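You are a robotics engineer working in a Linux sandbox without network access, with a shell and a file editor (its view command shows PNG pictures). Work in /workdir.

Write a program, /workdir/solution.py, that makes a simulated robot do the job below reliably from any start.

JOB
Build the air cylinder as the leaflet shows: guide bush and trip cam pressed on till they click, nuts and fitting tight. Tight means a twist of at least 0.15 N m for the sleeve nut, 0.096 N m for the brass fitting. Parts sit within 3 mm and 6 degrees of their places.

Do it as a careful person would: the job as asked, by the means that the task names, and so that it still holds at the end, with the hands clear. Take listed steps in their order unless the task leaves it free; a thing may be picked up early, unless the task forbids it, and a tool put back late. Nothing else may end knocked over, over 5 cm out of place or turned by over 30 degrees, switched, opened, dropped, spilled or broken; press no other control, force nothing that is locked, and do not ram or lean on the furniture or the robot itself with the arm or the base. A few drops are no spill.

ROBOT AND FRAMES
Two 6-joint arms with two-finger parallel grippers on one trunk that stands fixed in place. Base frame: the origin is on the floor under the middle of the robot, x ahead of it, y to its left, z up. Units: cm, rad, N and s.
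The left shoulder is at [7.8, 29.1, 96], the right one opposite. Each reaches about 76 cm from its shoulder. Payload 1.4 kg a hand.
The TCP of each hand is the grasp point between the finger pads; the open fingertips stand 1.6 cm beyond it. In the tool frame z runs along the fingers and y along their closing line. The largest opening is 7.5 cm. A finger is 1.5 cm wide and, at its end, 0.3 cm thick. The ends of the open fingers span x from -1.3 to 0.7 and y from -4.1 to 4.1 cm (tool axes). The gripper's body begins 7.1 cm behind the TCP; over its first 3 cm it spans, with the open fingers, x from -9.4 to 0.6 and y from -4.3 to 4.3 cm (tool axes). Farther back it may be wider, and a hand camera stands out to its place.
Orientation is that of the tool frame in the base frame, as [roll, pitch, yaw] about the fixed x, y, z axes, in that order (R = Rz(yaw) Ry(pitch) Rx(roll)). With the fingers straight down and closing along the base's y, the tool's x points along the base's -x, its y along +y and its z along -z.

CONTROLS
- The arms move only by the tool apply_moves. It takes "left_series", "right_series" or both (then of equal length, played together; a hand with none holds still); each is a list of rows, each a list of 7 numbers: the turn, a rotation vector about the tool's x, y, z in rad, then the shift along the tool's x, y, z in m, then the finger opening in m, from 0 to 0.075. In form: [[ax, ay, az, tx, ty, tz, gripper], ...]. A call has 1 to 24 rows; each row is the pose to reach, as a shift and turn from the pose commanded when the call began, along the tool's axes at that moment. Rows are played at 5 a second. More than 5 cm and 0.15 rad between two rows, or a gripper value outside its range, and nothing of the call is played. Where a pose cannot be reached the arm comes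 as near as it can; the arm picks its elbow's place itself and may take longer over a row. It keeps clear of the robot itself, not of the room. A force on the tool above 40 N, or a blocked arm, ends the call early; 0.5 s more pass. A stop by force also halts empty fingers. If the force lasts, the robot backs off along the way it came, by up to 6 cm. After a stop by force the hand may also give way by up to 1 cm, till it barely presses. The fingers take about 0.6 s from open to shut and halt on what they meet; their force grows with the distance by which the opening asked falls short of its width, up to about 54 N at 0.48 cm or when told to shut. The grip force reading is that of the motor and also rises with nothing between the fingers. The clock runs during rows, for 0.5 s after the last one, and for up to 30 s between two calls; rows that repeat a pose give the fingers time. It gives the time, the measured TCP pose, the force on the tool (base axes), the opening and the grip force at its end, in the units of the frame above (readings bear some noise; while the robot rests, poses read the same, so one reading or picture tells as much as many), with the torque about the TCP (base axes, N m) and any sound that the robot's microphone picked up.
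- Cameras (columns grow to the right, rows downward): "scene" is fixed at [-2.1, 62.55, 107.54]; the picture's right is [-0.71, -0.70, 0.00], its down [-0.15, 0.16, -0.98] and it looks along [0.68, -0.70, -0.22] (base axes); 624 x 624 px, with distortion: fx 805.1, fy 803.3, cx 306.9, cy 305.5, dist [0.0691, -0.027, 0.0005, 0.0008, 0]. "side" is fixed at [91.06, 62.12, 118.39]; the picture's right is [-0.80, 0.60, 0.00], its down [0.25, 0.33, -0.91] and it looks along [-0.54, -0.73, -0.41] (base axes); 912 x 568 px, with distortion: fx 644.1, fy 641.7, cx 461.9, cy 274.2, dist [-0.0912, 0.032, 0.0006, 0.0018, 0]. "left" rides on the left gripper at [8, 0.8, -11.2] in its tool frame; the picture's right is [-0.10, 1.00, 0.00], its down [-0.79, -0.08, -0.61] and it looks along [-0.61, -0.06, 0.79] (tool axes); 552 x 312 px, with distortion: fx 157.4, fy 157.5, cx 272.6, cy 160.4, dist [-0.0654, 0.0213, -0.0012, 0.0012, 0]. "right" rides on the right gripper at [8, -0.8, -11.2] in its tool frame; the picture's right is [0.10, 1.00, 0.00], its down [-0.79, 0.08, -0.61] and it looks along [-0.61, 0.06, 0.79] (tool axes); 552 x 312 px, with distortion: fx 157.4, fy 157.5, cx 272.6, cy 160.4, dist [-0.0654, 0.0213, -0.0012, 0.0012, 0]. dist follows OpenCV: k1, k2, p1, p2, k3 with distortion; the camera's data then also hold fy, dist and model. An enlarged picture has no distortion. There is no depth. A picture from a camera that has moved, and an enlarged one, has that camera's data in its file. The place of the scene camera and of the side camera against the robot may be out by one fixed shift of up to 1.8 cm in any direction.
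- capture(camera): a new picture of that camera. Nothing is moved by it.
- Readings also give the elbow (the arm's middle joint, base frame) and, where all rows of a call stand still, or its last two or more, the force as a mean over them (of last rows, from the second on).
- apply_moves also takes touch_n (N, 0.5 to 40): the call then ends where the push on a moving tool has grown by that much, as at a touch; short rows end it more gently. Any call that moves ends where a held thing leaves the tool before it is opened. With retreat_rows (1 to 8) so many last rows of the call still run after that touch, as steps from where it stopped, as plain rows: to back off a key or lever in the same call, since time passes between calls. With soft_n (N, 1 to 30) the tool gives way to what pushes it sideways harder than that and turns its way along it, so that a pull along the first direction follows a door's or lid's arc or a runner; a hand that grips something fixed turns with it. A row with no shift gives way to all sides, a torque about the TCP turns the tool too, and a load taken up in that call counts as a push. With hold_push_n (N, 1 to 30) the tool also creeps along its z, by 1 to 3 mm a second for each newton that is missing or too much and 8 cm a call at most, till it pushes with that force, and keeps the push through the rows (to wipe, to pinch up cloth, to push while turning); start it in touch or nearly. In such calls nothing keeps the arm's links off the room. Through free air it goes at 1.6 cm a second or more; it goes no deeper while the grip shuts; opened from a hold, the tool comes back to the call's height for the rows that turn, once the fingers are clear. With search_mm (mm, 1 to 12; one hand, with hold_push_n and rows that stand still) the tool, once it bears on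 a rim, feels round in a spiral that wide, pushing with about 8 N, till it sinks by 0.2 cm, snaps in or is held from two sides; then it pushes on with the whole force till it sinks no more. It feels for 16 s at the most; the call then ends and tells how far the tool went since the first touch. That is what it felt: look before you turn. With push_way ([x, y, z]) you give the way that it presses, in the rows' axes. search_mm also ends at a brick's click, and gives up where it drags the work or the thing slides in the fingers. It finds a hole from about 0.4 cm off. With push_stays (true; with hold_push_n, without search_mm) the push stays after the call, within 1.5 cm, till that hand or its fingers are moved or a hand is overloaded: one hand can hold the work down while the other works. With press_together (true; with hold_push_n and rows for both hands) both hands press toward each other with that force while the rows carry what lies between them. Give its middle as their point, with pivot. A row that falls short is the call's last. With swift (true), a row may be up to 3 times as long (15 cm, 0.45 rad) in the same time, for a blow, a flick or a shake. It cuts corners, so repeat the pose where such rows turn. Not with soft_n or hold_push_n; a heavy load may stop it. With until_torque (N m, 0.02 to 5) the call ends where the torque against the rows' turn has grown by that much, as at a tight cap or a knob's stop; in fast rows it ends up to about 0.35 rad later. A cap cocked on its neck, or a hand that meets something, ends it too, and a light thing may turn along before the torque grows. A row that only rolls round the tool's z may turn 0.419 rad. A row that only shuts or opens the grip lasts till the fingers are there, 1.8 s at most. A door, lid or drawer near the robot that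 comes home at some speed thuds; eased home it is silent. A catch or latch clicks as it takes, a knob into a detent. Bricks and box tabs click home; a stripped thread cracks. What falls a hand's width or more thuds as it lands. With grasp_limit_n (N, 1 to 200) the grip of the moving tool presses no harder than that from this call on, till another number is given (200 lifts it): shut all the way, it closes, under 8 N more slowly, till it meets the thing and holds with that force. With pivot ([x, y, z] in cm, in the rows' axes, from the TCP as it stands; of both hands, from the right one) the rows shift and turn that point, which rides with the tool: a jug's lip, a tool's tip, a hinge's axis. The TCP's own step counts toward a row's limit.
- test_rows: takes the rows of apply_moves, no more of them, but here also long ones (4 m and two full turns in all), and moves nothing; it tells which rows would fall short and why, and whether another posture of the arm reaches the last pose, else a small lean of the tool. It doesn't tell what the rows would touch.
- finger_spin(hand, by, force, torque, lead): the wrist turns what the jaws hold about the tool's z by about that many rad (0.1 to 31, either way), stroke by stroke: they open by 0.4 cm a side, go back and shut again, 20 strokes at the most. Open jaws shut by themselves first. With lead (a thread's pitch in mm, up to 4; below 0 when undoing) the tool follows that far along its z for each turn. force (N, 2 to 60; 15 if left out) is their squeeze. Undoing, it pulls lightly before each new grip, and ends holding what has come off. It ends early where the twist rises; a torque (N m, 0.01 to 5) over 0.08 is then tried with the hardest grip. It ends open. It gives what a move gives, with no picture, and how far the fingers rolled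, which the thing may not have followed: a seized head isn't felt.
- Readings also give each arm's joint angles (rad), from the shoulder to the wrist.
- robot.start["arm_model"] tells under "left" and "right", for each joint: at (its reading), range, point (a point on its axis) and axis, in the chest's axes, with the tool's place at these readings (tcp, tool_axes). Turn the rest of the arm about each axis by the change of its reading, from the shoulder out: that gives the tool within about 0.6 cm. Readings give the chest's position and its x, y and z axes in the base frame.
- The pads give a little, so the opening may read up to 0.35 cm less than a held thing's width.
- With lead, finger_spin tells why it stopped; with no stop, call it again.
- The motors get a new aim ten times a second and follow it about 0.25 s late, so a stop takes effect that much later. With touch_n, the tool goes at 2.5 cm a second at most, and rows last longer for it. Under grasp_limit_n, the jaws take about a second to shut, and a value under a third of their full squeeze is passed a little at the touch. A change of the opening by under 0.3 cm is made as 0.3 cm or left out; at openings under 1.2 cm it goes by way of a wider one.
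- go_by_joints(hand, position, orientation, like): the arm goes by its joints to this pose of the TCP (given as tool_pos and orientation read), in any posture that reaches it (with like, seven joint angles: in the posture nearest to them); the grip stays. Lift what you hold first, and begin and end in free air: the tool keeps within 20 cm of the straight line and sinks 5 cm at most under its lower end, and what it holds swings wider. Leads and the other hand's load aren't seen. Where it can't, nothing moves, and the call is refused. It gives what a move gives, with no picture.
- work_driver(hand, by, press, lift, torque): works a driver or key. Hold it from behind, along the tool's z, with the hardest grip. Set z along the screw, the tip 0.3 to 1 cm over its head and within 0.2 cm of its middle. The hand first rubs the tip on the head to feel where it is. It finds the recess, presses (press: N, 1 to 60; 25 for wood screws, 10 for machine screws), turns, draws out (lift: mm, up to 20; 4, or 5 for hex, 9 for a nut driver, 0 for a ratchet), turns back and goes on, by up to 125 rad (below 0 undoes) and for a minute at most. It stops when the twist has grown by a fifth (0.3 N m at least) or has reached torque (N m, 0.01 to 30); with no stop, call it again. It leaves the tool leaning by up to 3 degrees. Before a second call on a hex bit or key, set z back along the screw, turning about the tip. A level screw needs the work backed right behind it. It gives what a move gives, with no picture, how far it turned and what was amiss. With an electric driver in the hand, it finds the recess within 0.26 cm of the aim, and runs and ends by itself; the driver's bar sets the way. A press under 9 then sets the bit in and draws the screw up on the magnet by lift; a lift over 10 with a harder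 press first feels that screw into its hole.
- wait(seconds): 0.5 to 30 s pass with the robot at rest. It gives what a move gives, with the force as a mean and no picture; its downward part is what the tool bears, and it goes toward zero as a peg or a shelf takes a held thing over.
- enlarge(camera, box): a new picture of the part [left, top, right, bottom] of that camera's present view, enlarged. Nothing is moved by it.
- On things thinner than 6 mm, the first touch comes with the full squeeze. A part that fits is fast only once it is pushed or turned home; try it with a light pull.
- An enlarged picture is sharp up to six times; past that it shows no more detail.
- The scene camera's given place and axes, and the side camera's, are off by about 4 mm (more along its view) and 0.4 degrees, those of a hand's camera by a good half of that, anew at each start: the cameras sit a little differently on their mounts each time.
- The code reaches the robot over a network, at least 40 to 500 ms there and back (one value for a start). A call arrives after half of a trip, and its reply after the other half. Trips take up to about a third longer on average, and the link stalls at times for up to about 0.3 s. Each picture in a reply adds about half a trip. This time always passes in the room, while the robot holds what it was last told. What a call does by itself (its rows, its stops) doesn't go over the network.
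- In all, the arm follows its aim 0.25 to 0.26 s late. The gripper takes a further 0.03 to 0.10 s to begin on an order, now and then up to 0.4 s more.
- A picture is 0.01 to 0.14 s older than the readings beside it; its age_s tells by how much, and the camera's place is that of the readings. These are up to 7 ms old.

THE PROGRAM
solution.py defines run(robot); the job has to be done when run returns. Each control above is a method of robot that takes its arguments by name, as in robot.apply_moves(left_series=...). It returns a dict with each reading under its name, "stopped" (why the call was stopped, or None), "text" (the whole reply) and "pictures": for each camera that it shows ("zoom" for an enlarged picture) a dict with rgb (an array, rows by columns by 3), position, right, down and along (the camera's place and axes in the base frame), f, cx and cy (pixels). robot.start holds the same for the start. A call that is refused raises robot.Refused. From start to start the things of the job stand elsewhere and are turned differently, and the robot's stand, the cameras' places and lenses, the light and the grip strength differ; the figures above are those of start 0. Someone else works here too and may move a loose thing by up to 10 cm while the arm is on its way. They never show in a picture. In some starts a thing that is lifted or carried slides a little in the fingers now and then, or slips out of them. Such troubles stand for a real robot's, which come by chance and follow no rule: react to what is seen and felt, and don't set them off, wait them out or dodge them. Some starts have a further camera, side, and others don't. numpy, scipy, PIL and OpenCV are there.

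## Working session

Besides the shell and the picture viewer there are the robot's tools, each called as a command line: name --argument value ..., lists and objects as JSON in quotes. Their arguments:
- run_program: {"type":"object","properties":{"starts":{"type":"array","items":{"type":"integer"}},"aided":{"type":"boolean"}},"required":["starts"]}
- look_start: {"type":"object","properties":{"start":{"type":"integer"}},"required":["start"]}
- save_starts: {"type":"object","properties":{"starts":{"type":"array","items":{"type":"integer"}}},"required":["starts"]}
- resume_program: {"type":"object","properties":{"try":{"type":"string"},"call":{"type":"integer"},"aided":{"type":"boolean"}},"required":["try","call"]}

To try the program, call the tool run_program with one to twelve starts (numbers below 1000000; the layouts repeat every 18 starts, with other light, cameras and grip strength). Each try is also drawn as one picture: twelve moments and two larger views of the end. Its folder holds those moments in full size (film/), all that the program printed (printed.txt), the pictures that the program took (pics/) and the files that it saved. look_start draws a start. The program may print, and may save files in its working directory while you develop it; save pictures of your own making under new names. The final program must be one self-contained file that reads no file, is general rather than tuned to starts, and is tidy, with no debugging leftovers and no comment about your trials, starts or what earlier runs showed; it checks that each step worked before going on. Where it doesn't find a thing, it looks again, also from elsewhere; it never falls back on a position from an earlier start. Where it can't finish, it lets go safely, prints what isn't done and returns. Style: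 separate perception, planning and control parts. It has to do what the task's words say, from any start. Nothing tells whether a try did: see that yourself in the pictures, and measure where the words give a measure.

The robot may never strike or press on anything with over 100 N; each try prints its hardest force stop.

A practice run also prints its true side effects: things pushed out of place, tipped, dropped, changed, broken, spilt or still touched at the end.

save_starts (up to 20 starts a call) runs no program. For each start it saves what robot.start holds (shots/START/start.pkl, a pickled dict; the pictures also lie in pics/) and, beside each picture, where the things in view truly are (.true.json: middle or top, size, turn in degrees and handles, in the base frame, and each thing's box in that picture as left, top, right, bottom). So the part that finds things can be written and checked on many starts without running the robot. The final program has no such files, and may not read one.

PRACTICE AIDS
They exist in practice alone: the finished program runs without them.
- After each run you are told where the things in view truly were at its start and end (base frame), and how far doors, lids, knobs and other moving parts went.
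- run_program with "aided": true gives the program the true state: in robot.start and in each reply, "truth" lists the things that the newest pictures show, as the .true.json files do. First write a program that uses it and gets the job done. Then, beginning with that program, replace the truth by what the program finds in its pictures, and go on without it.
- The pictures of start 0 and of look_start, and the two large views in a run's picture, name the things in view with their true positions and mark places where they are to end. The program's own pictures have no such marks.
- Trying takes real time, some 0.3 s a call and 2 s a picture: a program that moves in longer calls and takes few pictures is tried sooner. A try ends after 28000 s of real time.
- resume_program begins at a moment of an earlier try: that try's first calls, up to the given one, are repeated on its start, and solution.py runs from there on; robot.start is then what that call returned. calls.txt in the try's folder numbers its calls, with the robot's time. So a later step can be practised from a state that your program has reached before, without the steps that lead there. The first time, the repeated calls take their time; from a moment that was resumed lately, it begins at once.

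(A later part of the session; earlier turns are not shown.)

```bash
cd /workdir; ls runs | tail -15; for s in 38 50 51 62; do echo "== $s"; tail -c 900 runs/024_start$s/printed.txt; ls runs/024_start$s | head -30 | tr '\n' ' '; done; wc -l src/*.py; free -m
```

```text
023_start2
023_start4
023_start7
024_start36
024_start38
024_start39
024_start42
024_start45
024_start47
024_start48
024_start49
024_start50
024_start51
024_start62
024_start70
== 38
calls.txt film film.png fits log.txt pics printed.txt replies.pkl solution.py state_0_0.pkl state_10_444.pkl state_11_476.pkl state_1_52.pkl state_2_133.pkl state_3_196.pkl state_4_232.pkl state_5_264.pkl state_6_296.pkl state_7_346.pkl state_8_378.pkl state_9_412.pkl trace.txt == 50
calls.txt film film.png fits log.txt pics printed.txt replies.pkl solution.py state_0_0.pkl state_1_51.pkl state_2_98.pkl trace.txt == 51
Setback: the front cap does not go in.
Setback: the left arm was stopped on its way.
Setback: the front cap slipped out of the fingers.
Setback: the front cap slipped out of the fingers.
Setback: the front cap is not where it should be.
Setback: the fingers met something on their way down.
Setback: the fingers met something on their way down.
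Setback: the front cap is not where it should be.
Setback: the front cap is not where it should be.
fits log.txt pics printed.txt replies.pkl solution.py state_0_0.pkl state_1_56.pkl state_2_143.pkl state_3_209.pkl state_4_248.pkl state_5_326.pkl survey_466.pkl survey_529.pkl survey_622.pkl survey_736.pkl survey_850.pkl trace.txt == 62
Setback: the piston is not where it should be.
Setback: the fingers met something on their way down.
Setback: the fingers met something on their way down.
fits log.txt pics printed.txt replies.pkl solution.py state_0_0.pkl state_10_551.pkl state_11_584.pkl state_12_673.pkl state_1_53.pkl state_2_120.pkl state_3_160.pkl state_4_316.pkl state_5_370.pkl state_6_400.pkl state_7_452.pkl state_8_484.pkl state_9_519.pkl survey_236.pkl trace.txt     19 src/00_head.py
   248 src/10_geometry.py
    65 src/20_kit.py
    83 src/25_parts.py
    40 src/27_hand.py
    39 src/28_job.py
   262 src/30_vision.py
    85 src/35_fitting.py
   203 src/37_finding.py
    23 src/38_room.py
    81 src/39_scene.py
   158 src/50_kinematics.py
   139 src/55_paths.py
    42 src/58_viewpoints.py
   300 src/60_grasps.py
    73 src/62_turning.py
   197 src/70_arm.py
   150 src/75_eyes.py
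   143 src/80_survey.py
   215 src/85_handling.py
   163 src/87_fastening.py
   138 src/90_job.py
  2866 total
               total        used        free      shared  buff/cache   available
Mem:            3984         372        2937          13         920        3612
Swap:              0           0           0
```

```bash
cd /workdir; cat dev/lg.sh; W=190 dev/lg.sh runs/024_start42 "STEP 24 " "STEP 99 " | head -120
```

```text
#!/bin/bash
# lg.sh RUN [from-pattern] [to-pattern]
grep -v "find \| hand \|travel\|settle\|STATE" /workdir/runs/$1/log.txt | grep -v "reply: None {.stops so far" | sed 's/  */ /g; s/\[ /[/g' | sed -n "/${2:-.}/,/${3:-XXXXX}/p" | cut -c1-${W:-200}grep: /workdir/runs/runs/024_start42/log.txt: No such file or directory
```

```bash
cd /workdir; cat src/00_head.py src/20_kit.py src/25_parts.py src/27_hand.py src/28_job.py src/90_job.py
```

```text
"""Builds the tie-rod air cylinder of the leaflet.

Lengths are in cm and angles in rad. Unless a name says otherwise, poses are 4 x 4 matrices in
the kit frame: its origin is on the mat under the cylinder's axis, z points up, and the air
port lies toward -y.
"""
import collections
import contextlib
import copy
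import functools
import itertools

import cv2
import numpy as np
from scipy.ndimage import gaussian_filter1d
from scipy.sparse.csgraph import dijkstra
from scipy.spatial import ConvexHull
from scipy.spatial.transform import Rotation


# =============================================================================================
# The kit: dimensions of the mat, the fixture and the parts
# =============================================================================================

MAT_X, MAT_Y, TABLE_Z, TABLE_FRONT = (-20.0, 13.0), (-28.0, 28.0), -0.8, -23.8
WASHER_PEGS, PEG_TOP = [(-12.5, y) for y in (7.8, 2.6, -2.6, -7.8)], 0.9
BUSH_HOLDER, FITTING_HOLDER = (-13.5, 22.5), (1.5, -15.0)
PRINTED_CIRCLES = ([(7, 22.5, 2.145), (5, 15, 1.475), (-2.5, 22.5, 2.47), (*BUSH_HOLDER, 1.42),
                    (-14, 15, 1.872), (*FITTING_HOLDER, 1.365), (1.5, -22, 1.475)]
                   + [(x, y, 1.365) for x in (-6.5, -13.5) for y in (-15, -22)]
                   + [(x, y, 1.075) for x, y in WASHER_PEGS])
PRINTED_SQUARE, PRINT_Z, PRINT_WIDTH = (-5.0, 15.0, 3.172), 0.02, 0.11
TIE_RODS = [(x, y) for x in (2.2, -2.2) for y in (2.2, -2.2)]
PLATE, TIE_ROD_TOP, BLOCK_TOP, RECESS_FLOOR = (4.7, 9.1, 1.42), 14.7, 3.8, 3.2
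PORT, PORT_TOP = (0.0, -6.4), 3.14


def printed_pattern():
    pattern = Shape()
    pattern.rims = [(x, y, r, PRINT_Z) for x, y, r in PRINTED_CIRCLES]
    x, y, half = PRINTED_SQUARE
    corners = [(x + a * half, y + b * half, PRINT_Z) for a, b in ((-1, -1), (1, -1), (1, 1), (-1, 1))]
    pattern.lines = [(corners[i], corners[i - 1]) for i in range(4)]
    return pattern


def fixture_shape():
    """The base with its tie rods, and the pegs and holders that stand on the mat."""
    shape = Shape().add_box((-4.7, 4.7), (-9.1, 9.1), (0, 1.42), edges=False)
    shape.add_box((-2.9, 2.9), (-2.9, 2.9), (1.42, BLOCK_TOP), bevel=0.1).add_rims([(2.39, BLOCK_TOP)])
    shape.add_box((-1.4, 1.4), (-7.8, -2.9), (1.42, PORT_TOP)).add_rims([(0.56, PORT_TOP)], PORT)
    for at in TIE_RODS:
        shape.add_round([(0.29, BLOCK_TOP), (0.29, TIE_ROD_TOP - 0.14), (0.17, TIE_ROD_TOP)], at, sides=10)
    for x, y in itertools.product((-1, 1), repeat=2):
        shape.add_box(sorted((3.4 * x, 5.7 * x)), sorted((7.9 * y, 10.1 * y)), (0, 1.0), edges=False)
    for at in WASHER_PEGS:
        shape.add_round([(0.56, 0), (0.56, PEG_TOP)], at, sides=10)
        shape.add_round([(0.29, PEG_TOP), (0.29, 1.55)], at, edges=False, sides=6)
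    shape.add_round([(1.15, 0), (1.15, 1.0)], BUSH_HOLDER)
    shape.add_round([(1.05, 0), (1.05, 0.75)], FITTING_HOLDER)
    return shape


def tray_shape():
    """The tray with its heap of cloths; the origin is at the middle of the wall that faces the mat."""
    tray = Shape().add_box((-22.6, 22.6), (0, 30), (TABLE_Z, 5.2), edges=False)
    tray.add_hull([(x, y, 5.2) for x in (-22, 22) for y in (2.5, 29)] + [(x, y, 15) for x in (-18, 18) for y in (10, 25)])
    tray.lines = [((-20, y, 5.2), (20, y, 5.2)) for y in (0, 30)] + [((x, 3, 5.2), (x, 27, 5.2)) for x in (-22.6, 22.6)]
    return tray


def leaflet_shape():
    """The leaflet on its stand; the origin is at the middle of its lower edge."""
    corners = [(0, -21, -0.5), (0, 21, -0.5), (14.5, 21, 25.7), (14.5, -21, 25.7)]
    leaflet = Shape().add_hull(corners + [(x, y, TABLE_Z) for x in (0, 17) for y in (-21, 21)])
    leaflet.lines = [(corners[i], corners[i - 1]) for i in range(4)]
    return leaflet


PATTERN, FIXTURE, TRAY, LEAFLET = printed_pattern(), fixture_shape(), tray_shape(), leaflet_shape()
MAT = Shape().add_box(MAT_X, MAT_Y, (TABLE_Z, 0))
TABLE = Shape().add_box((TABLE_FRONT, 45), (-65, 68), (-4, TABLE_Z), edges=False)
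SHIRTS = Shape().add_box((-22, 15), (-61, -30), (TABLE_Z, 3.6), edges=False)
TRUNK = Shape().add_box((-7, 16.3), (-43, 43), (79.4, 85.7)).add_box((-6, 5), (-5, 5), (85.7, 170), edges=False)


GREY, HARDEST = np.array([0.38, 0.19, 0.42]), 200


class Kind:
    """One sort of part, as it sits in the cylinder: z points up and the origin is at half its height.

    tint holds the ranges of its colour, as tint_of gives it. solids are profiles of (radius, height
    over the foot), and rims are further circles to be seen on it. band (low, high, width) is where
    it is gripped, with a force of squeeze, and knob is a narrower end that will do as well. rests
    are the tilts from upright at which it lies still on a flat top. A reversible part fits either
    way up.
    """

    SPINS = np.radians(np.arange(0, 360, 15))

    def __init__(self, name, tint, solids, rims, band, rests, squeeze=HARDEST, reversible=False, plate=None,
                 knob=None, slender=False, clarity=0.55, leans=np.arange(-180, 180, 10), body=Shape):
        self.name, self.tint, self.rests = name, np.array(tint, np.float32), rests
        self.squeeze, self.reversible, self.round, self.clarity = squeeze, reversible, plate is None, clarity
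        self.grey = bool(((self.tint[:, 0] < GREY) & (GREY < self.tint[:, 1] + 0.1)).all())
        self.height = solids[-1][-1][1]
        half = self.height / 2
        self.foot, self.band, self.width = -half * Z_AXIS, (band[0] - half, band[1] - half), band[2]
        self.knob = knob and (knob[0] - half, knob[1] - half, knob[2])
        self.leans = np.radians(leans)
        self.spins = self.SPINS if self.round else self.SPINS[::6]
        self.shape = body().add_rims([(r, z - half) for r, z in rims])
        for profile in solids:
            self.shape.add_round([(r, z - half) for r, z in profile])
        if plate:
            self.shape.add_box((-self.width / 2, self.width / 2), (-self.width / 2, self.width / 2),
                               (-half, plate - half), bevel=0.1)
            for at in TIE_RODS:
                self.shape.add_rims([(0.41, plate - half), (0.35, -half)], at)
        self.corners = np.vstack([hull.corners for hull in self.shape.hulls])
        self.radius = float(np.linalg.norm(self.corners, axis=1).max())
        self.clouds = [(cloud(self.shape.skin(0.35)), 0.0)]
        self.heart, self.bulk = np.zeros(3), self.shape
        if slender:
            self.heart, self.bulk = Z_AXIS * (0.6 - half), Shape()
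            for profile in solids[:2]:
                self.bulk.add_round([(r, z - 0.6) for r, z in profile])
        probes = np.random.default_rng(0).uniform(-1, 1, (6000, 3)) * (np.abs(self.corners).max(0) + 1.2)
        depth = self.bulk.distance(probes)
        self.core = probes[depth < -0.1][:60] + self.heart
        self.shell = probes[(depth > 0.5) & (depth < 1.1)][:60] + self.heart

    def crown(self, pose):
        """Points round the top of a part that is at a pose."""
        corners = transform(pose, self.corners)
        return corners[corners[:, 2] > corners[:, 2].max() - 0.35]

    def standing(self, x, y, foot):
        return frame((x, y, foot + self.height / 2))


UPRIGHT, FLAT, INVERTED = 0.0, np.pi / 2, np.pi
ANY, BRASS = (-9, 9), ((0.15, 0.75), (-9, -0.3), (-9, 9))
RING = Kind("buffer ring", ((0.74, 1.4), (-1.6, -0.3), ANY), [[(1.5, 0), (1.6, 0.1), (1.6, 0.9), (1.5, 1.0)]],
            [(0.75, 1.0), (0.75, 0)], (0.1, 0.9, 3.2), (UPRIGHT,), 5, reversible=True,
            leans=np.arange(-90, 90, 2.5))
BARREL = Kind("barrel", ((0.08, 0.33), (0.11, 0.28), (-0.45, 0.45)), [[(2.2, 0), (2.2, 8.4)]],
              [(1.97, 8.4), (1.97, 0)], (0.1, 8.3, 4.4), (UPRIGHT, FLAT), 15, reversible=True, clarity=0.41)
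PISTON = Kind("piston", ((0.08, 0.44), (0.11, 0.26), ANY),
              [[(1.85, 0), (1.85, 0.3), (1.85, 0.9), (1.85, 1.2)], [(0.825, 1.2), (0.825, 1.7)],
               [(0.58, 1.7), (0.58, 12.22), (0.4, 12.4)]], [], (4.0, 12.2, 1.16), (UPRIGHT, FLAT + 0.115),
              slender=True)
SPRING = Kind("spring", ((0.6, 9), (-0.15, 0.3), ANY), [[(1.17, 0), (1.17, 5.8)]], [], (0.05, 5.75, 2.4),
              (UPRIGHT, FLAT), 20, reversible=True, body=Silhouette)
CAP = Kind("front cap", ((-0.5, 0.1), (0.45, 1.0), ANY), [[(1.3, 2.0), (1.3, 3.2)]], [(0.93, 3.2), (0.83, 0)],
           (0, 1.9, 5.8), (UPRIGHT, FLAT), plate=2.0, knob=(2.0, 3.2, 2.6))
BUSH = Kind("guide bush", BRASS, [[(0.78, 0), (0.78, 1.0)], [(1.15, 1.0), (1.15, 1.9)]], [(0.65, 1.9), (0.65, 0)],
            (1.0, 1.9, 2.3), (UPRIGHT, FLAT, INVERTED), knob=(0, 1.0, 1.56))
WASHER = Kind("washer", ((0.3, 0.45), (0.12, 0.24), (0.4, 9)), [[(0.8, 0), (0.8, 0.4)]], [(0.36, 0.4), (0.36, 0)],
              (0, 0.4, 1.6), (UPRIGHT,), reversible=True, clarity=0.6)
NUT = Kind("sleeve nut", ((0.13, 0.46), (0.05, 0.28), (-9, -0.3)), [[(0.7, 0), (0.7, 1.8)], [(1.1, 1.8), (1.1, 3.0)]],
           [(0.43, 0), (0.33, 3.0)], (1.8, 3.0, 2.2), (UPRIGHT, FLAT, INVERTED), knob=(0, 1.8, 1.4))
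CAM = Kind("trip cam", ((0.44, 0.66), (-9, -0.55), (-0.3, 9)), [[(1.2, 0), (1.2, 1.6), (0.7, 2.4)]], [(0.75, 0)],
           (0, 1.6, 2.4), (UPRIGHT, FLAT))
FITTING = Kind("brass fitting", BRASS, [[(0.45, 0), (0.45, 0.7)], [(0.9, 0.7), (0.9, 2.3)], [(0.75, 2.3), (0.75, 3.0)],
                                        [(0.7, 3.0), (0.7, 3.3)]], [], (0.7, 2.3, 1.8), (UPRIGHT, FLAT, INVERTED))


# The hand in its tool frame. A finger's section is (z, back x, front x, inner y, outer y), with y
# counted outward from the pad.
FINGER_SECTIONS = [(1.6, -0.6, 0.49, 0.0, 0.29), (0.0, -2.03, 0.5, 0.01, 0.57), (-1.12, -3.04, 0.5, 0.09, 0.77),
                   (-2.3, -4.09, 0.5, 0.15, 1.26), (-3.7, -5.9, 0.55, 0.22, 2.0), (-4.9, -9.3, 0.6, 0.28, 2.65),
                   (-6.7, -9.3, 0.6, 0.3, 2.7)]
FINGERTIP, FULL_OPENING = 1.6, 7.5


def finger_shape(side):
    """A finger, with the edges that make its outline for the hand's own camera."""
    finger = Shape()
    levels = [[(back, side * inner, z), (front, side * outer, z), (front, side * inner, z), (back, side * outer, z)]
              for z, back, front, inner, outer in FINGER_SECTIONS]
    for low, high in zip(levels, levels[1:]):
        finger.add_hull(low + high)
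    finger.lines = [(low[i], high[i]) for low, high in zip(levels[:3], levels[1:]) for i in (0, 1)]
    finger.lines += [(levels[0][2], levels[0][0]), (levels[0][2], levels[0][1])]
    return finger


def palm_shape():
    palm = Shape().add_box((-9.4, 0.6), (-4.3, 4.3), (-8.4, -6.2), edges=False)
    palm.add_box((-9.3, -7.0), (-1.5, 1.5), (-10.8, -8.4), edges=False)
    return palm.add_round([(2.9, -19.2), (2.9, -8.4)], (-4.4, 0), edges=False, sides=10)


def camera_arm_shape(offset):
    """The hand's camera on its stalk, offset along the closing line."""
    stalk = Shape().add_box((-1.5, 7.5), sorted((-0.5 * offset, 1.7 * offset)), (-12.9, -11.7), edges=False)
    return stalk.add_hull([(x, offset + y, z) for y in (-1.3, 1.3)
                           for x, z in ((8.1, -13.8), (10.3, -12.2), (9.1, -10.4), (7.0, -11.9))])


FINGERS, PALM = {side: finger_shape(side) for side in (-1, 1)}, palm_shape()


def finger_bodies(pose, opening):
    return [(finger, pose @ frame((0, side * opening / 2, 0))) for side, finger in FINGERS.items()]


class Place:
    """Where a part belongs in the cylinder.

    foot is the height of its lower end there. On its way down that end first meets something at the
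    height mouth (a part of the kind guide, or the fixture), and below caught it can no longer miss.
    Let go from up to drop higher, it comes to rest travel above its place; from there it is screwed
    to a twist (N m) or else pressed till it clicks. slack is how far off it may be seen: sideways,
    in height and in tilt.
    """

    def __init__(self, kind, at, foot, mouth, guide=None, caught=None, drop=0.0, travel=0.0, twist=None,
                 slack=(0.25, 0.2, 0.1)):
        self.kind, self.mouth, self.guide = kind, mouth, guide
        self.drop, self.travel, self.twist = drop, travel, twist
        self.pose, self.rest = kind.standing(*at, foot), kind.standing(*at, foot + travel)
        self.depth = mouth - foot - travel
        self.caught = self.depth - (min(0.35, self.depth / 2) if caught is None else mouth - caught)
        self.slack = np.array(slack)

    def misfit(self, pose):
        """How far a pose is from those in which the part rests or sits here, in units of the slack."""
        shift = pose[:3, 3] - self.pose[:3, 3]
        tilt = np.arccos(np.clip(abs(pose[2, 2]) if self.kind.reversible else pose[2, 2], -1, 1))
        return max(np.array([norm(shift[:2]), max(shift[2] - self.travel, -shift[2]), tilt]) / self.slack)


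AXIS, BARREL_TOP, CAP_TOP, PISTON_TOP, PITCH = (0.0, 0.0), 11.6, 13.2, 16.6, 0.1
PLACES = [Place(RING, AXIS, RECESS_FLOOR, BLOCK_TOP, drop=3.6),
          Place(BARREL, AXIS, RECESS_FLOOR, BLOCK_TOP, drop=2.9, slack=(0.3, 0.25, 0.06)),
          Place(PISTON, AXIS, 4.2, BARREL_TOP, guide=BARREL, slack=(0.45, 0.3, 0.07)),
          Place(SPRING, AXIS, 5.7, PISTON_TOP, guide=PISTON, caught=5.95, drop=3.6, slack=(0.9, 0.8, 0.4)),
          Place(CAP, AXIS, 11.2, PISTON_TOP, caught=TIE_ROD_TOP - 0.4, drop=0.3, slack=(0.25, 0.25, 0.06)),
          Place(BUSH, AXIS, 13.42, PISTON_TOP, guide=PISTON, travel=0.1, slack=(0.25, 0.3, 0.12)),
          *[Place(WASHER, at, CAP_TOP, TIE_ROD_TOP, drop=0.6, slack=(0.25, 0.25, 0.2)) for at in TIE_RODS],
          *[Place(NUT, at, 13.57, TIE_ROD_TOP, travel=0.63, twist=0.15, slack=(0.3, 0.22, 0.14)) for at in TIE_RODS],
          Place(CAM, AXIS, 15.6, PISTON_TOP, guide=BUSH, travel=0.1, slack=(0.3, 0.3, 0.12)),
          Place(FITTING, PORT, 2.5, PORT_TOP, travel=0.3, twist=0.096, slack=(0.3, 0.22, 0.14))]


# =============================================================================================
# The job
# =============================================================================================

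class Job:
    """Builds the cylinder step by step. A step that meets a setback is taken up again from what is then seen."""

    ATTEMPTS, MOVES = 10, 8

    def __init__(self, robot):
        pictures = robot.start["pictures"]
        kit_origin = find_kit([View(camera, picture, camera_pose(picture)) for camera, picture in pictures.items()])
        self.rig, self.scene = Rig(robot, kit_origin), Scene()
        eyes = Eyes(self.rig, self.scene)
        self.surveyor = Surveyor(self.rig, eyes, self.scene, kit_origin)
        self.inspector = Inspector(eyes, self.scene, self.surveyor)
        self.handler = Handler(self.scene, self.surveyor, self.inspector)
        self.fastener = Fastener(self.rig, self.scene, self.handler, self.inspector)
        self.clicks_before = {}

    def steps(self):
        """What is to be done, in the leaflet's order, as words and an action."""
        steps, nuts = [("look over the table", self.surveyor.survey)], [p for p in PLACES if p.kind is NUT]
        for place in PLACES:
            name = place.kind.name
            if place.twist:
                words, action = f"screw on a {name}", self.screw_on
            elif place.travel:
                words, action = f"press on the {name}", self.press_on
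            else:
                words, action = f"put in a {name}", self.seat if place.kind is SPRING else self.put_in
            steps.append((words, functools.partial(action, place)))
            if place is nuts[-1]:
                steps += [("tighten a sleeve nut", functools.partial(self.tighten, nuts[index]))
                          for index in (3, 0, 1, 2) * 2]
        return steps + [("take the hands clear", self.clear_away)]

    def carry_out(self, action):
        """Takes a step, again and again if need be. Tells whether it worked."""
        for _ in range(self.ATTEMPTS):
            try:
                action()
                return True
            except Setback as setback:
                print(f"Setback: {setback}.")
                note("SETBACK", setback)
        return False

    def loose_part_for(self, place):
        """The loose part that lies nearest to a place. While any part is missing, the table is looked over first."""
        def known():
            return [part for part in self.scene.loose() if part.kind is place.kind and part.pose is not None]

        if self.scene.needs_search() or not known():
            self.surveyor.survey()
        if not known():
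            raise Setback(f"no {place.kind.name} is to be seen")
        return min(known(), key=lambda part: norm(part.pose[:3, 3] - place.pose[:3, 3]))

    def is_in(self, part, place, leniency):
        """Tells whether a loose part is seen to rest in a place, and if so notes that."""
        if place.misfit(part.pose) < leniency and not part.inspected:
            nearer = min(self.rig.arms, key=lambda arm: norm(transform(arm.kinematics.base, arm.chain.base)))
            self.inspector.look_again(nearer, part, [part.pose])
        part.place = place if place.misfit(part.pose) < leniency else None
        note("misfit", part.kind.name, "%.2f" % place.misfit(part.pose), "IN" if part.place else "")
        return part.place is place

    def put_in(self, place):
        """Brings a part to rest in a place, unless one is there. Gives that part."""
        for _ in range(self.MOVES):
            arm = self.rig.holder()
            part = self.scene.part_in(place) or (arm.held if arm else self.loose_part_for(place))
            if part.place or (not arm and self.is_in(part, place, 1 + 0.15 * np.clip(part.insertions - 1, 0, 3))):
                return part
            carriage = Carriage(place, self.rig.arms, self.scene.bodies(part))
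            source, target = ((None, carriage.from_hand(arm, arm.good_grip)) if arm
                              else carriage.first_move(part.pose) or (None, None))
            if not target:
                if not arm and self.is_in(part, place, 1.6):
                    return part
                part.doubted = not arm
                raise Setback(f"no way is found to bring the {part.kind.name} to its place")
            if arm or self.handler.take(part, source):
                self.handler.deliver(target)
        raise Setback(f"the {place.kind.name} is not yet in its place")

    def seat(self, place):
        """Puts in the spring. It may lodge on the boss that is to centre it, and is then set off that."""
        for _ in range(self.MOVES):
            part = self.put_in(place)
            if part.pose[2, 3] - place.pose[2, 3] < 0.25:
                return
            hold = pinching_hold(part, self.rig.arms, self.scene.bodies(part))
            if not hold:
                break
            self.handler.reseat(part, hold)
        raise Setback("the spring has not gone down")

    def press_on(self, place):
        clicks = self.clicks_before.setdefault(place, self.rig.clicks)
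        part = self.put_in(place)
        if self.rig.clicks == clicks:
            self.fastener.press(part)

    def screw_on(self, place):
        part = self.put_in(place)
        (self.fastener.run_down if place.kind is NUT else self.fastener.tighten)(part)

    def tighten(self, place):
        self.fastener.tighten(self.put_in(place))

    def clear_away(self):
        """Sets down what a hand still holds, and parks both arms."""
        arm = self.rig.holder()
        if arm:
            place = next(place for place in PLACES if place.kind is arm.held.kind)
            hold = Carriage(place, self.rig.arms, self.scene.bodies()).from_hand(arm, to_place=False)
            if hold:
                self.handler.deliver(hold)
        for arm in self.rig.arms:
            self.surveyor.park(arm)


def run(robot):
    job = Job(robot)
    steps = job.steps()
    for index, (words, action) in enumerate(steps):
        note("STEP", index, words)
        trace_step(job, index)
        if not job.carry_out(action):
            job.carry_out(job.clear_away)
            left = collections.Counter(words for words, _ in steps[index:-1] or steps[-1:])
            print("Not done:", "; ".join(words + f" ({count} times)" * (count > 1) for words, count in left.items()) + ".")
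            return
    print("The cylinder is built.")
```

```bash
cd /workdir; cat src/60_grasps.py
```

```text
# =============================================================================================
# Planning: grips, and the way of a part from where it lies to its place
# =============================================================================================

PAD = Hull(np.array([(x, y, z) for z, back, front, _, _ in FINGER_SECTIONS[:2] for x in (back, front) for y in (-9, 9)]))
PAD_POINTS = ((-0.05, 0, 1.15), (-0.35, 0, 0.7))
FINGER_CORNERS = np.array([(x, side * outer, z) for z, back, front, _, outer in FINGER_SECTIONS
                           for x in (back, front) for side in (-1, 1)])
PALM_CORNERS = Hull(np.vstack([hull.corners for shape in (PALM, camera_arm_shape(0.8), camera_arm_shape(-0.8))
                               for hull in shape.hulls])).corners


def grips_across(kind, low, high, width):
    """Poses of the tool that grip a part across its axis between two heights, each with its cost."""
    line, needed = np.outer(np.linspace(low, high, 60), Z_AXIS), min(high - low, 1.2)
    levels = [level for index, level in enumerate(np.arange(high + 0.25, low - 0.3, -min(0.25, needed / 4)))
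              if min(high - level, level - low) < 0.8 or index % 5 == 0]
    part = Obstacles([(kind.shape, np.eye(4))])
    for lean, level, pad in itertools.product(kind.leans, levels, PAD_POINTS):
        axes = tool_axes(0, lean)
        pose = frame(Z_AXIS * level - axes @ pad, axes)
        contact = (PAD.distance(transform(inverse(pose), line)) < -0.08).mean() * (high - low)
        if (contact > min(0.5, 0.7 * needed) and part.clearance(placed(pose, [ArmBody.PALM_CLOUD]), 0.6) > 0.5
                and part.clearance(ArmBody.finger_clouds(pose, width + 0.7), 0.2) > 0.1):
            yield pose, 1.5 * max(0, 1 - contact / needed) + 0.15 * (pad[2] > 1)


@functools.cache
def grips_of(kind, makeshift=False):
    """Poses of the tool in a part's frame, up to a spin about its axis, and how poorly each holds it.

    The makeshift ones take a part by its knob, or else askew.
    """
    grips = list(grips_across(kind, *kind.band, kind.width))
    if FLAT in kind.rests and kind.height < FULL_OPENING - 1.2:
        ends = [rotation(X_AXIS * side * np.pi / 2) for side in (-1, 1)]
        grips += [(frame(-axes @ pad, axes), 1.0) for axes in ends for pad in PAD_POINTS]
    if makeshift and kind.round:
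        grips += [(turned(pose, rotation(X_AXIS * skew), Z_AXIS * transform(pose, PAD_POINTS[1])), cost + 2 + 5 * abs(skew))
                  for pose, cost in grips for skew in (-0.4, -0.2, 0.2, 0.4)]
    if makeshift and kind.knob:
        grips += [(frame(axes=rotation(Z_AXIS * spin)) @ pose, cost + 2) for pose, cost in grips_across(kind, *kind.knob)
                  for spin in kind.SPINS[kind.SPINS < kind.spins[1]]]
    return tuple(map(np.array, zip(*grips)))


def grip_width(kind, grips):
    """How wide a part is between the fingers, for one or many poses of the tool in its frame."""
    across = kind.width
    if kind.knob:
        band = (np.outer(np.linspace(*kind.band, 5), Z_AXIS) - grips[..., None, :3, 3]) @ grips[..., :3, :3]
        across = np.where(PAD.distance(band.reshape(-1, 3)).reshape(band.shape[:-1]).min(-1) < 0, across, kind.knob[2])
    return np.where(np.abs(grips[..., 2, 1]) > 0.7, kind.height, across)


def levelled(kind, pose):
    """The same pose of a round part, spun so that its y axis is level."""
    if not kind.round:
        return pose
    axis = pose[:3, 2]
    tilt, azimuth = np.arccos(np.clip(axis[2], -1, 1)), np.arctan2(axis[1], axis[0])
    return frame(pose[:3, 3], rotation(Z_AXIS * azimuth) @ rotation(Y_AXIS * tilt))


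class Hold:
    """How an arm holds a part at a station: the tool's pose, the opening with which the hand comes and
    goes, and how far it rises straight up from there."""

    def __init__(self, station, arm, tool, opening, rise, cost):
        self.station, self.arm, self.tool = station, arm, tool
        self.opening, self.rise, self.cost = opening, rise, cost
        self.width = station.width_for(tool)

    @property
    def top(self):
        return shifted(self.tool, Z_AXIS * self.rise)


def dislike(arm, tools):
    """The cost of tool poses that are much like those in which an arm has failed before."""
    costs = np.zeros(tools.shape[:-2])
    for pose in arm.shunned:
        near = np.linalg.norm(tools[..., :3, 3] - pose[:3, 3], axis=-1) < 3
        costs += near * 4 * np.maximum((tools[..., :3, :3] * pose[:3, :3]).sum((-1, -2)) - 2.6, 0)
    return costs


def is_free(arm, tool, opening, room, gap, leeway=0.06):
    """Whether an arm reaches a pose of the tool and keeps a gap to the room there."""
    angles = arm.kinematics.rough_angles(tool)
    return (arm.kinematics.leeway(angles) > leeway
            and room.clearance(arm.body.clouds(angles, opening, pose=tool), gap + 0.1, gap) > gap)


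class Station:
    """A pose in which a part is taken up or let go, with the holds that the arms have on it there.

    place is the Place that the pose leads to, if any.
    """

    FLOOR_GAP, LEAST_GAP, FREE_GAP = 0.17, 0.12, 1.5

    def __init__(self, kind, pose, arms, room, grips, least_rise=2.5, cost=0.0, place=None):
        self.kind, self.pose, self.arms, self.room = kind, pose, arms, room
        self.least_rise, self.place, self.part = least_rise, place, Obstacles([(kind.shape, pose)])
        spins = np.array([frame(axes=rotation(Z_AXIS * spin)) for spin in kind.spins])
        self.tools, self.holds, self.load_gaps = pose @ spins[None] @ grips[:, None], {}, {}
        self.guesses = np.full((len(arms), *self.tools.shape[:2]), np.inf)
        free = self.tools[..., 2, 2] < 0.3
        tools, halves = self.tools[free], (grip_width(kind, grips)[:, None] * free)[free, None, None] / 2 + 0.5
        fingers = FINGER_CORNERS + halves * np.sign(FINGER_CORNERS) * Y_AXIS
        gaps = []
        for corners, gap in ((fingers, self.FLOOR_GAP), (PALM_CORNERS, 0.7)):
            corners = tools[:, None, :3, 3] + corners @ tools[:, :3, :3].transpose(0, 2, 1)
            gaps.append((corners[..., 2] - floor_under(corners)).min(1) - gap)
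        free[free] = np.minimum(*gaps) > 0
        tools = self.tools[free]
        for guesses, arm in zip(self.guesses, arms):
            leeway = np.min([arm.kinematics.leeway(arm.kinematics.rough_angles(frame(Z_AXIS * rise) @ tools))
                             for rise in (0, least_rise + 0.5)], 0)
            guesses[free] = cost + leeway_cost(leeway - 0.02) + 0.3 * (1 + tools[:, 2, 2]) + dislike(arm, tools)
        self.costs = self.guesses.min(2)

    def hold(self, arm_index, grip):
        """The best hold of one arm with one grip, or None. costs is exact for it from then on."""
        if (arm_index, grip) not in self.holds:
            guesses, best = self.guesses[arm_index, grip], None
            for spin in np.argsort(guesses):
                if guesses[spin] >= (best.cost - 0.1 if best else np.inf):
                    break
                hold = self.examine(self.arms[arm_index], self.tools[grip, spin], guesses[spin])
                best = hold if hold and (not best or hold.cost < best.cost) else best
            self.holds[arm_index, grip], self.costs[arm_index, grip] = best, best.cost if best else np.inf
        return self.holds[arm_index, grip]

    def width_for(self, tool):
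        return float(grip_width(self.kind, inverse(self.pose) @ tool))

    def examine(self, arm, tool, cost):
        width = self.width_for(tool)
        gap = self.room.clearance(arm.body.hand_clouds(tool, width), 0.7, self.LEAST_GAP)
        for play, penalty in ((0.7, 0), (0.35, 0.4)) if gap > self.LEAST_GAP else ():
            opening = min(width + 2 * play, FULL_OPENING)
            way = self.way_up(arm, tool, opening)
            if way:
                rise, least, last = way
                eye = (shifted(tool, Z_AXIS * rise) @ arm.mount)[:3, 3]
                cost += 1.5 * hidden_by(self.room.bodies, self.kind.crown(self.pose), eye).mean()
                return Hold(self, arm, tool, opening, rise,
                            cost + penalty + 2.5 * (0.7 - min(gap, least)) + 1.5 * max(0, self.FREE_GAP - last))
        return None

    def load_gap(self, rise):
        """The gap between the room and the part, once that has risen by so much."""
        if rise not in self.load_gaps:
            load = placed(shifted(self.pose, Z_AXIS * rise), self.kind.clouds)
            self.load_gaps[rise] = self.room.clearance(load, self.FREE_GAP, -9)
        return self.load_gaps[rise]

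    def way_up(self, arm, tool, opening):
        """How far the hand rises till it is free, the least gap on the way and the gap at its end; or None."""
        least, way = 0.7, None
        for rise in sorted({0, 1.2, 2.5, *(self.least_rise + np.array([0, 1.5, 3, 5, 7.5, 10, 13]))}):
            pose = shifted(tool, Z_AXIS * rise)
            angles = arm.kinematics.rough_angles(pose)
            if arm.kinematics.leeway(angles) < 0.06 or self.load_gap(rise) < min(0, self.load_gap(0)) - 0.3:
                break
            clouds = arm.body.clouds(angles, opening, pose=pose)
            gap, past_part = (body.clearance(clouds, self.FREE_GAP + 0.1, self.LEAST_GAP) for body in (self.room, self.part))
            if min(gap, past_part) < self.LEAST_GAP:
                break
            least = min(least, gap)
            if rise >= self.least_rise:
                last = min(gap, past_part + 0.4, self.load_gap(rise))
                way = (rise, least, last) if not way or last > way[2] + 0.1 else way
                if last >= self.FREE_GAP:
                    break
        return way


def cheapest_holds(stations, grip_costs):
    """The cheapest holds with one arm and one grip at all of the stations, and their cost."""
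    best = np.inf, None
    while True:
        totals = sum(station.costs for station in stations) + grip_costs
        choice = np.unravel_index(totals.argmin(), totals.shape)
        if totals[choice] >= best[0] - 0.15:
            return best
        if all(station.hold(*choice) for station in stations[::-1]):
            holds = [station.hold(*choice) for station in stations]
            best = min(best, (sum(hold.cost for hold in holds) + grip_costs[choice[1]], holds), key=lambda pair: pair[0])


class Carriage:
    """Plans how a part gets to its place, if need be by setting it down and taking it anew."""

    REGRIP_COST, GRAZE = 3.0, 0.25

    def __init__(self, place, arms, bodies):
        self.place, self.kind, self.arms, self.room = place, place.kind, arms, Obstacles(bodies)

    def goals(self, arms, grips):
        drops = [drop for drop in (0, 0.3, 0.6, 0.9, 1.5, 2.2, 2.9, 3.6) if drop <= self.place.drop]
        return [Station(self.kind, shifted(self.place.rest, Z_AXIS * drop), arms, self.room, grips,
                        max(2.5, self.place.depth + 1.5 - drop), 0.8 * drop, self.place) for drop in drops]

    def free_spots(self, count):
        """Places on the mat, well apart, with the most room round them."""
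        spots = grid(np.arange(MAT_X[0] + 4, MAT_X[1] - 3, 1.5), np.arange(MAT_Y[0] + 4, MAT_Y[1] - 3, 1.5))
        columns = [cloud([spot + Z_AXIS * z for z in (0.6, 4, 8)]) for spot in spots]
        room, chosen = np.array([self.room.clearance([(column, 0)], 7.0) for column in columns]), []
        while len(chosen) < count and room.max() > min(self.kind.radius, 4.0) + 1.2:
            chosen.append(spots[room.argmax()])
            room[np.linalg.norm(spots - chosen[-1], axis=1) < 9] = 0
        return chosen

    def rests(self, arms, grips, makeshift=False):
        """Stations on the mat. In a makeshift one, a part that was upside down is let go so as to topple over."""
        stations, tilts = [], self.kind.rests + (FLAT + 0.35,) * (makeshift and INVERTED in self.kind.rests)
        for spot, rest in itertools.product(self.free_spots(6), tilts):
            lying = 0 < rest < np.pi
            for azimuth in self.kind.SPINS[::2] if lying else [0] if self.kind.round else self.kind.SPINS[:6:2]:
                pose = frame(spot, rotation(Z_AXIS * azimuth) @ rotation(Y_AXIS * rest))
                pose = shifted(pose, -Z_AXIS * height_over_floor(self.kind, pose))
                corners = transform(pose, self.kind.corners)
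                footing = np.linalg.norm(corners[corners[:, 2] < 0.05] - spot, axis=1).max()
                if not floor_under(corners).any() and self.room.clearance(placed(pose, self.kind.clouds), 1.1) > 1:
                    cost = 0.1 if lying else max(0.0, 0.3 * self.kind.height / footing - 0.7)
                    lift = Z_AXIS * self.GRAZE * (self.kind is WASHER)
                    stations.append(Station(self.kind, shifted(pose, lift), arms, self.room, grips, cost=cost))
        if self.kind is RING:
            stations.append(Station(RING, RING.standing(0, PORT[1] + 0.2, PORT_TOP), arms, self.room, grips))
        return stations

    def first_move(self, pose):
        """The holds with which to take the part from a pose and to set it down, or None.

        Where there is no other way, the first is planned as if the part lay a little higher, so that
        the fingertips will graze what it lies on; and at last makeshift grips are tried.
        """
        flips = [np.eye(4), FLIP][:1 + self.kind.reversible]
        for lift, makeshift in ((0, False), (self.GRAZE, False), (self.GRAZE, True)):
            grips, grip_costs = grips_of(self.kind, makeshift)
            goals = self.goals(self.arms, grips)
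            starts = [Station(self.kind, shifted(levelled(self.kind, pose @ flip), Z_AXIS * lift), self.arms,
                              self.room, grips) for flip in flips]
            cost, holds = self.search(starts, [], goals, grip_costs)
            if cost > self.REGRIP_COST + 1.5:
                cost, holds = self.search(starts, self.rests(self.arms, grips, makeshift), goals, grip_costs)
            if holds:
                note("PLAN", self.kind.name, "%.1f" % cost, *map(describe, holds))
                return holds
        return None

    def spills(self, arms, grips):
        """Stations from which a held part is let fall a little way onto the mat, however it sits in the fingers."""
        stations = []
        for spot, azimuth, tilt in itertools.product(self.free_spots(3), (-0.8, 0, 0.8), (0.2, 0.6)):
            pose = frame(spot, tool_axes(azimuth, tilt) @ grips[0, :3, :3].T)
            lift = max(0.3 - height_over_floor(self.kind, pose), 2.2 - (pose @ grips[0])[2, 3])
            stations.append(Station(self.kind, shifted(pose, Z_AXIS * lift), arms, self.room, grips))
        return stations

    def from_hand(self, arm, to_place):
        """The hold with which to set down what an arm holds: in its place if it may be, else on the mat; or None."""
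        grips = inverse(arm.held_pose)[None]
        for stations in (self.goals, self.rests, self.spills)[not to_place:]:
            holds = list(filter(None, (station.hold(0, 0) for station in stations([arm], grips))))
            if holds:
                note("FROM HAND", self.kind.name, stations.__name__, describe(min(holds, key=lambda hold: hold.cost)))
                return min(holds, key=lambda hold: hold.cost)
        return None

    def search(self, starts, rests, goals, grip_costs):
        """Shortest way through the stations; a step is examined only once it lies on the best way."""
        stations, steps = starts + rests + goals, {}
        first_rest, first_goal = len(starts), len(starts + rests)
        lengths = np.full((len(stations),) * 2, np.inf)
        while True:
            costs = np.array([station.costs for station in stations])
            for a in range(first_rest if steps else first_goal):
                lengths[a, first_rest:] = (costs[a] + costs[first_rest:] + grip_costs).min((1, 2))
            lengths[:first_goal, first_goal:] = (costs[:first_goal, None] + costs[first_goal:] + grip_costs).min((2, 3))
            for step, (cost, _) in steps.items():
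                lengths[step] = cost
            totals, before, _ = dijkstra(lengths + self.REGRIP_COST, indices=range(first_rest),
                                         return_predecessors=True, min_only=True)
            way = [first_goal + int(totals[first_goal:].argmin())]
            if totals[way[0]] > 4 * self.REGRIP_COST + 15:
                return np.inf, None
            while before[way[0]] >= 0:
                way.insert(0, before[way[0]])
            unknown = [step for step in zip(way, way[1:]) if step not in steps]
            if not unknown:
                trace_way(self, [steps[step][1] for step in zip(way, way[1:])])
                return totals[way[-1]] - self.REGRIP_COST, steps[way[0], way[1]][1]
            a, b = unknown[0] if unknown[0][0] < first_rest else unknown[-1]
            steps[a, b] = cheapest_holds([stations[a], stations[b]], grip_costs)
```

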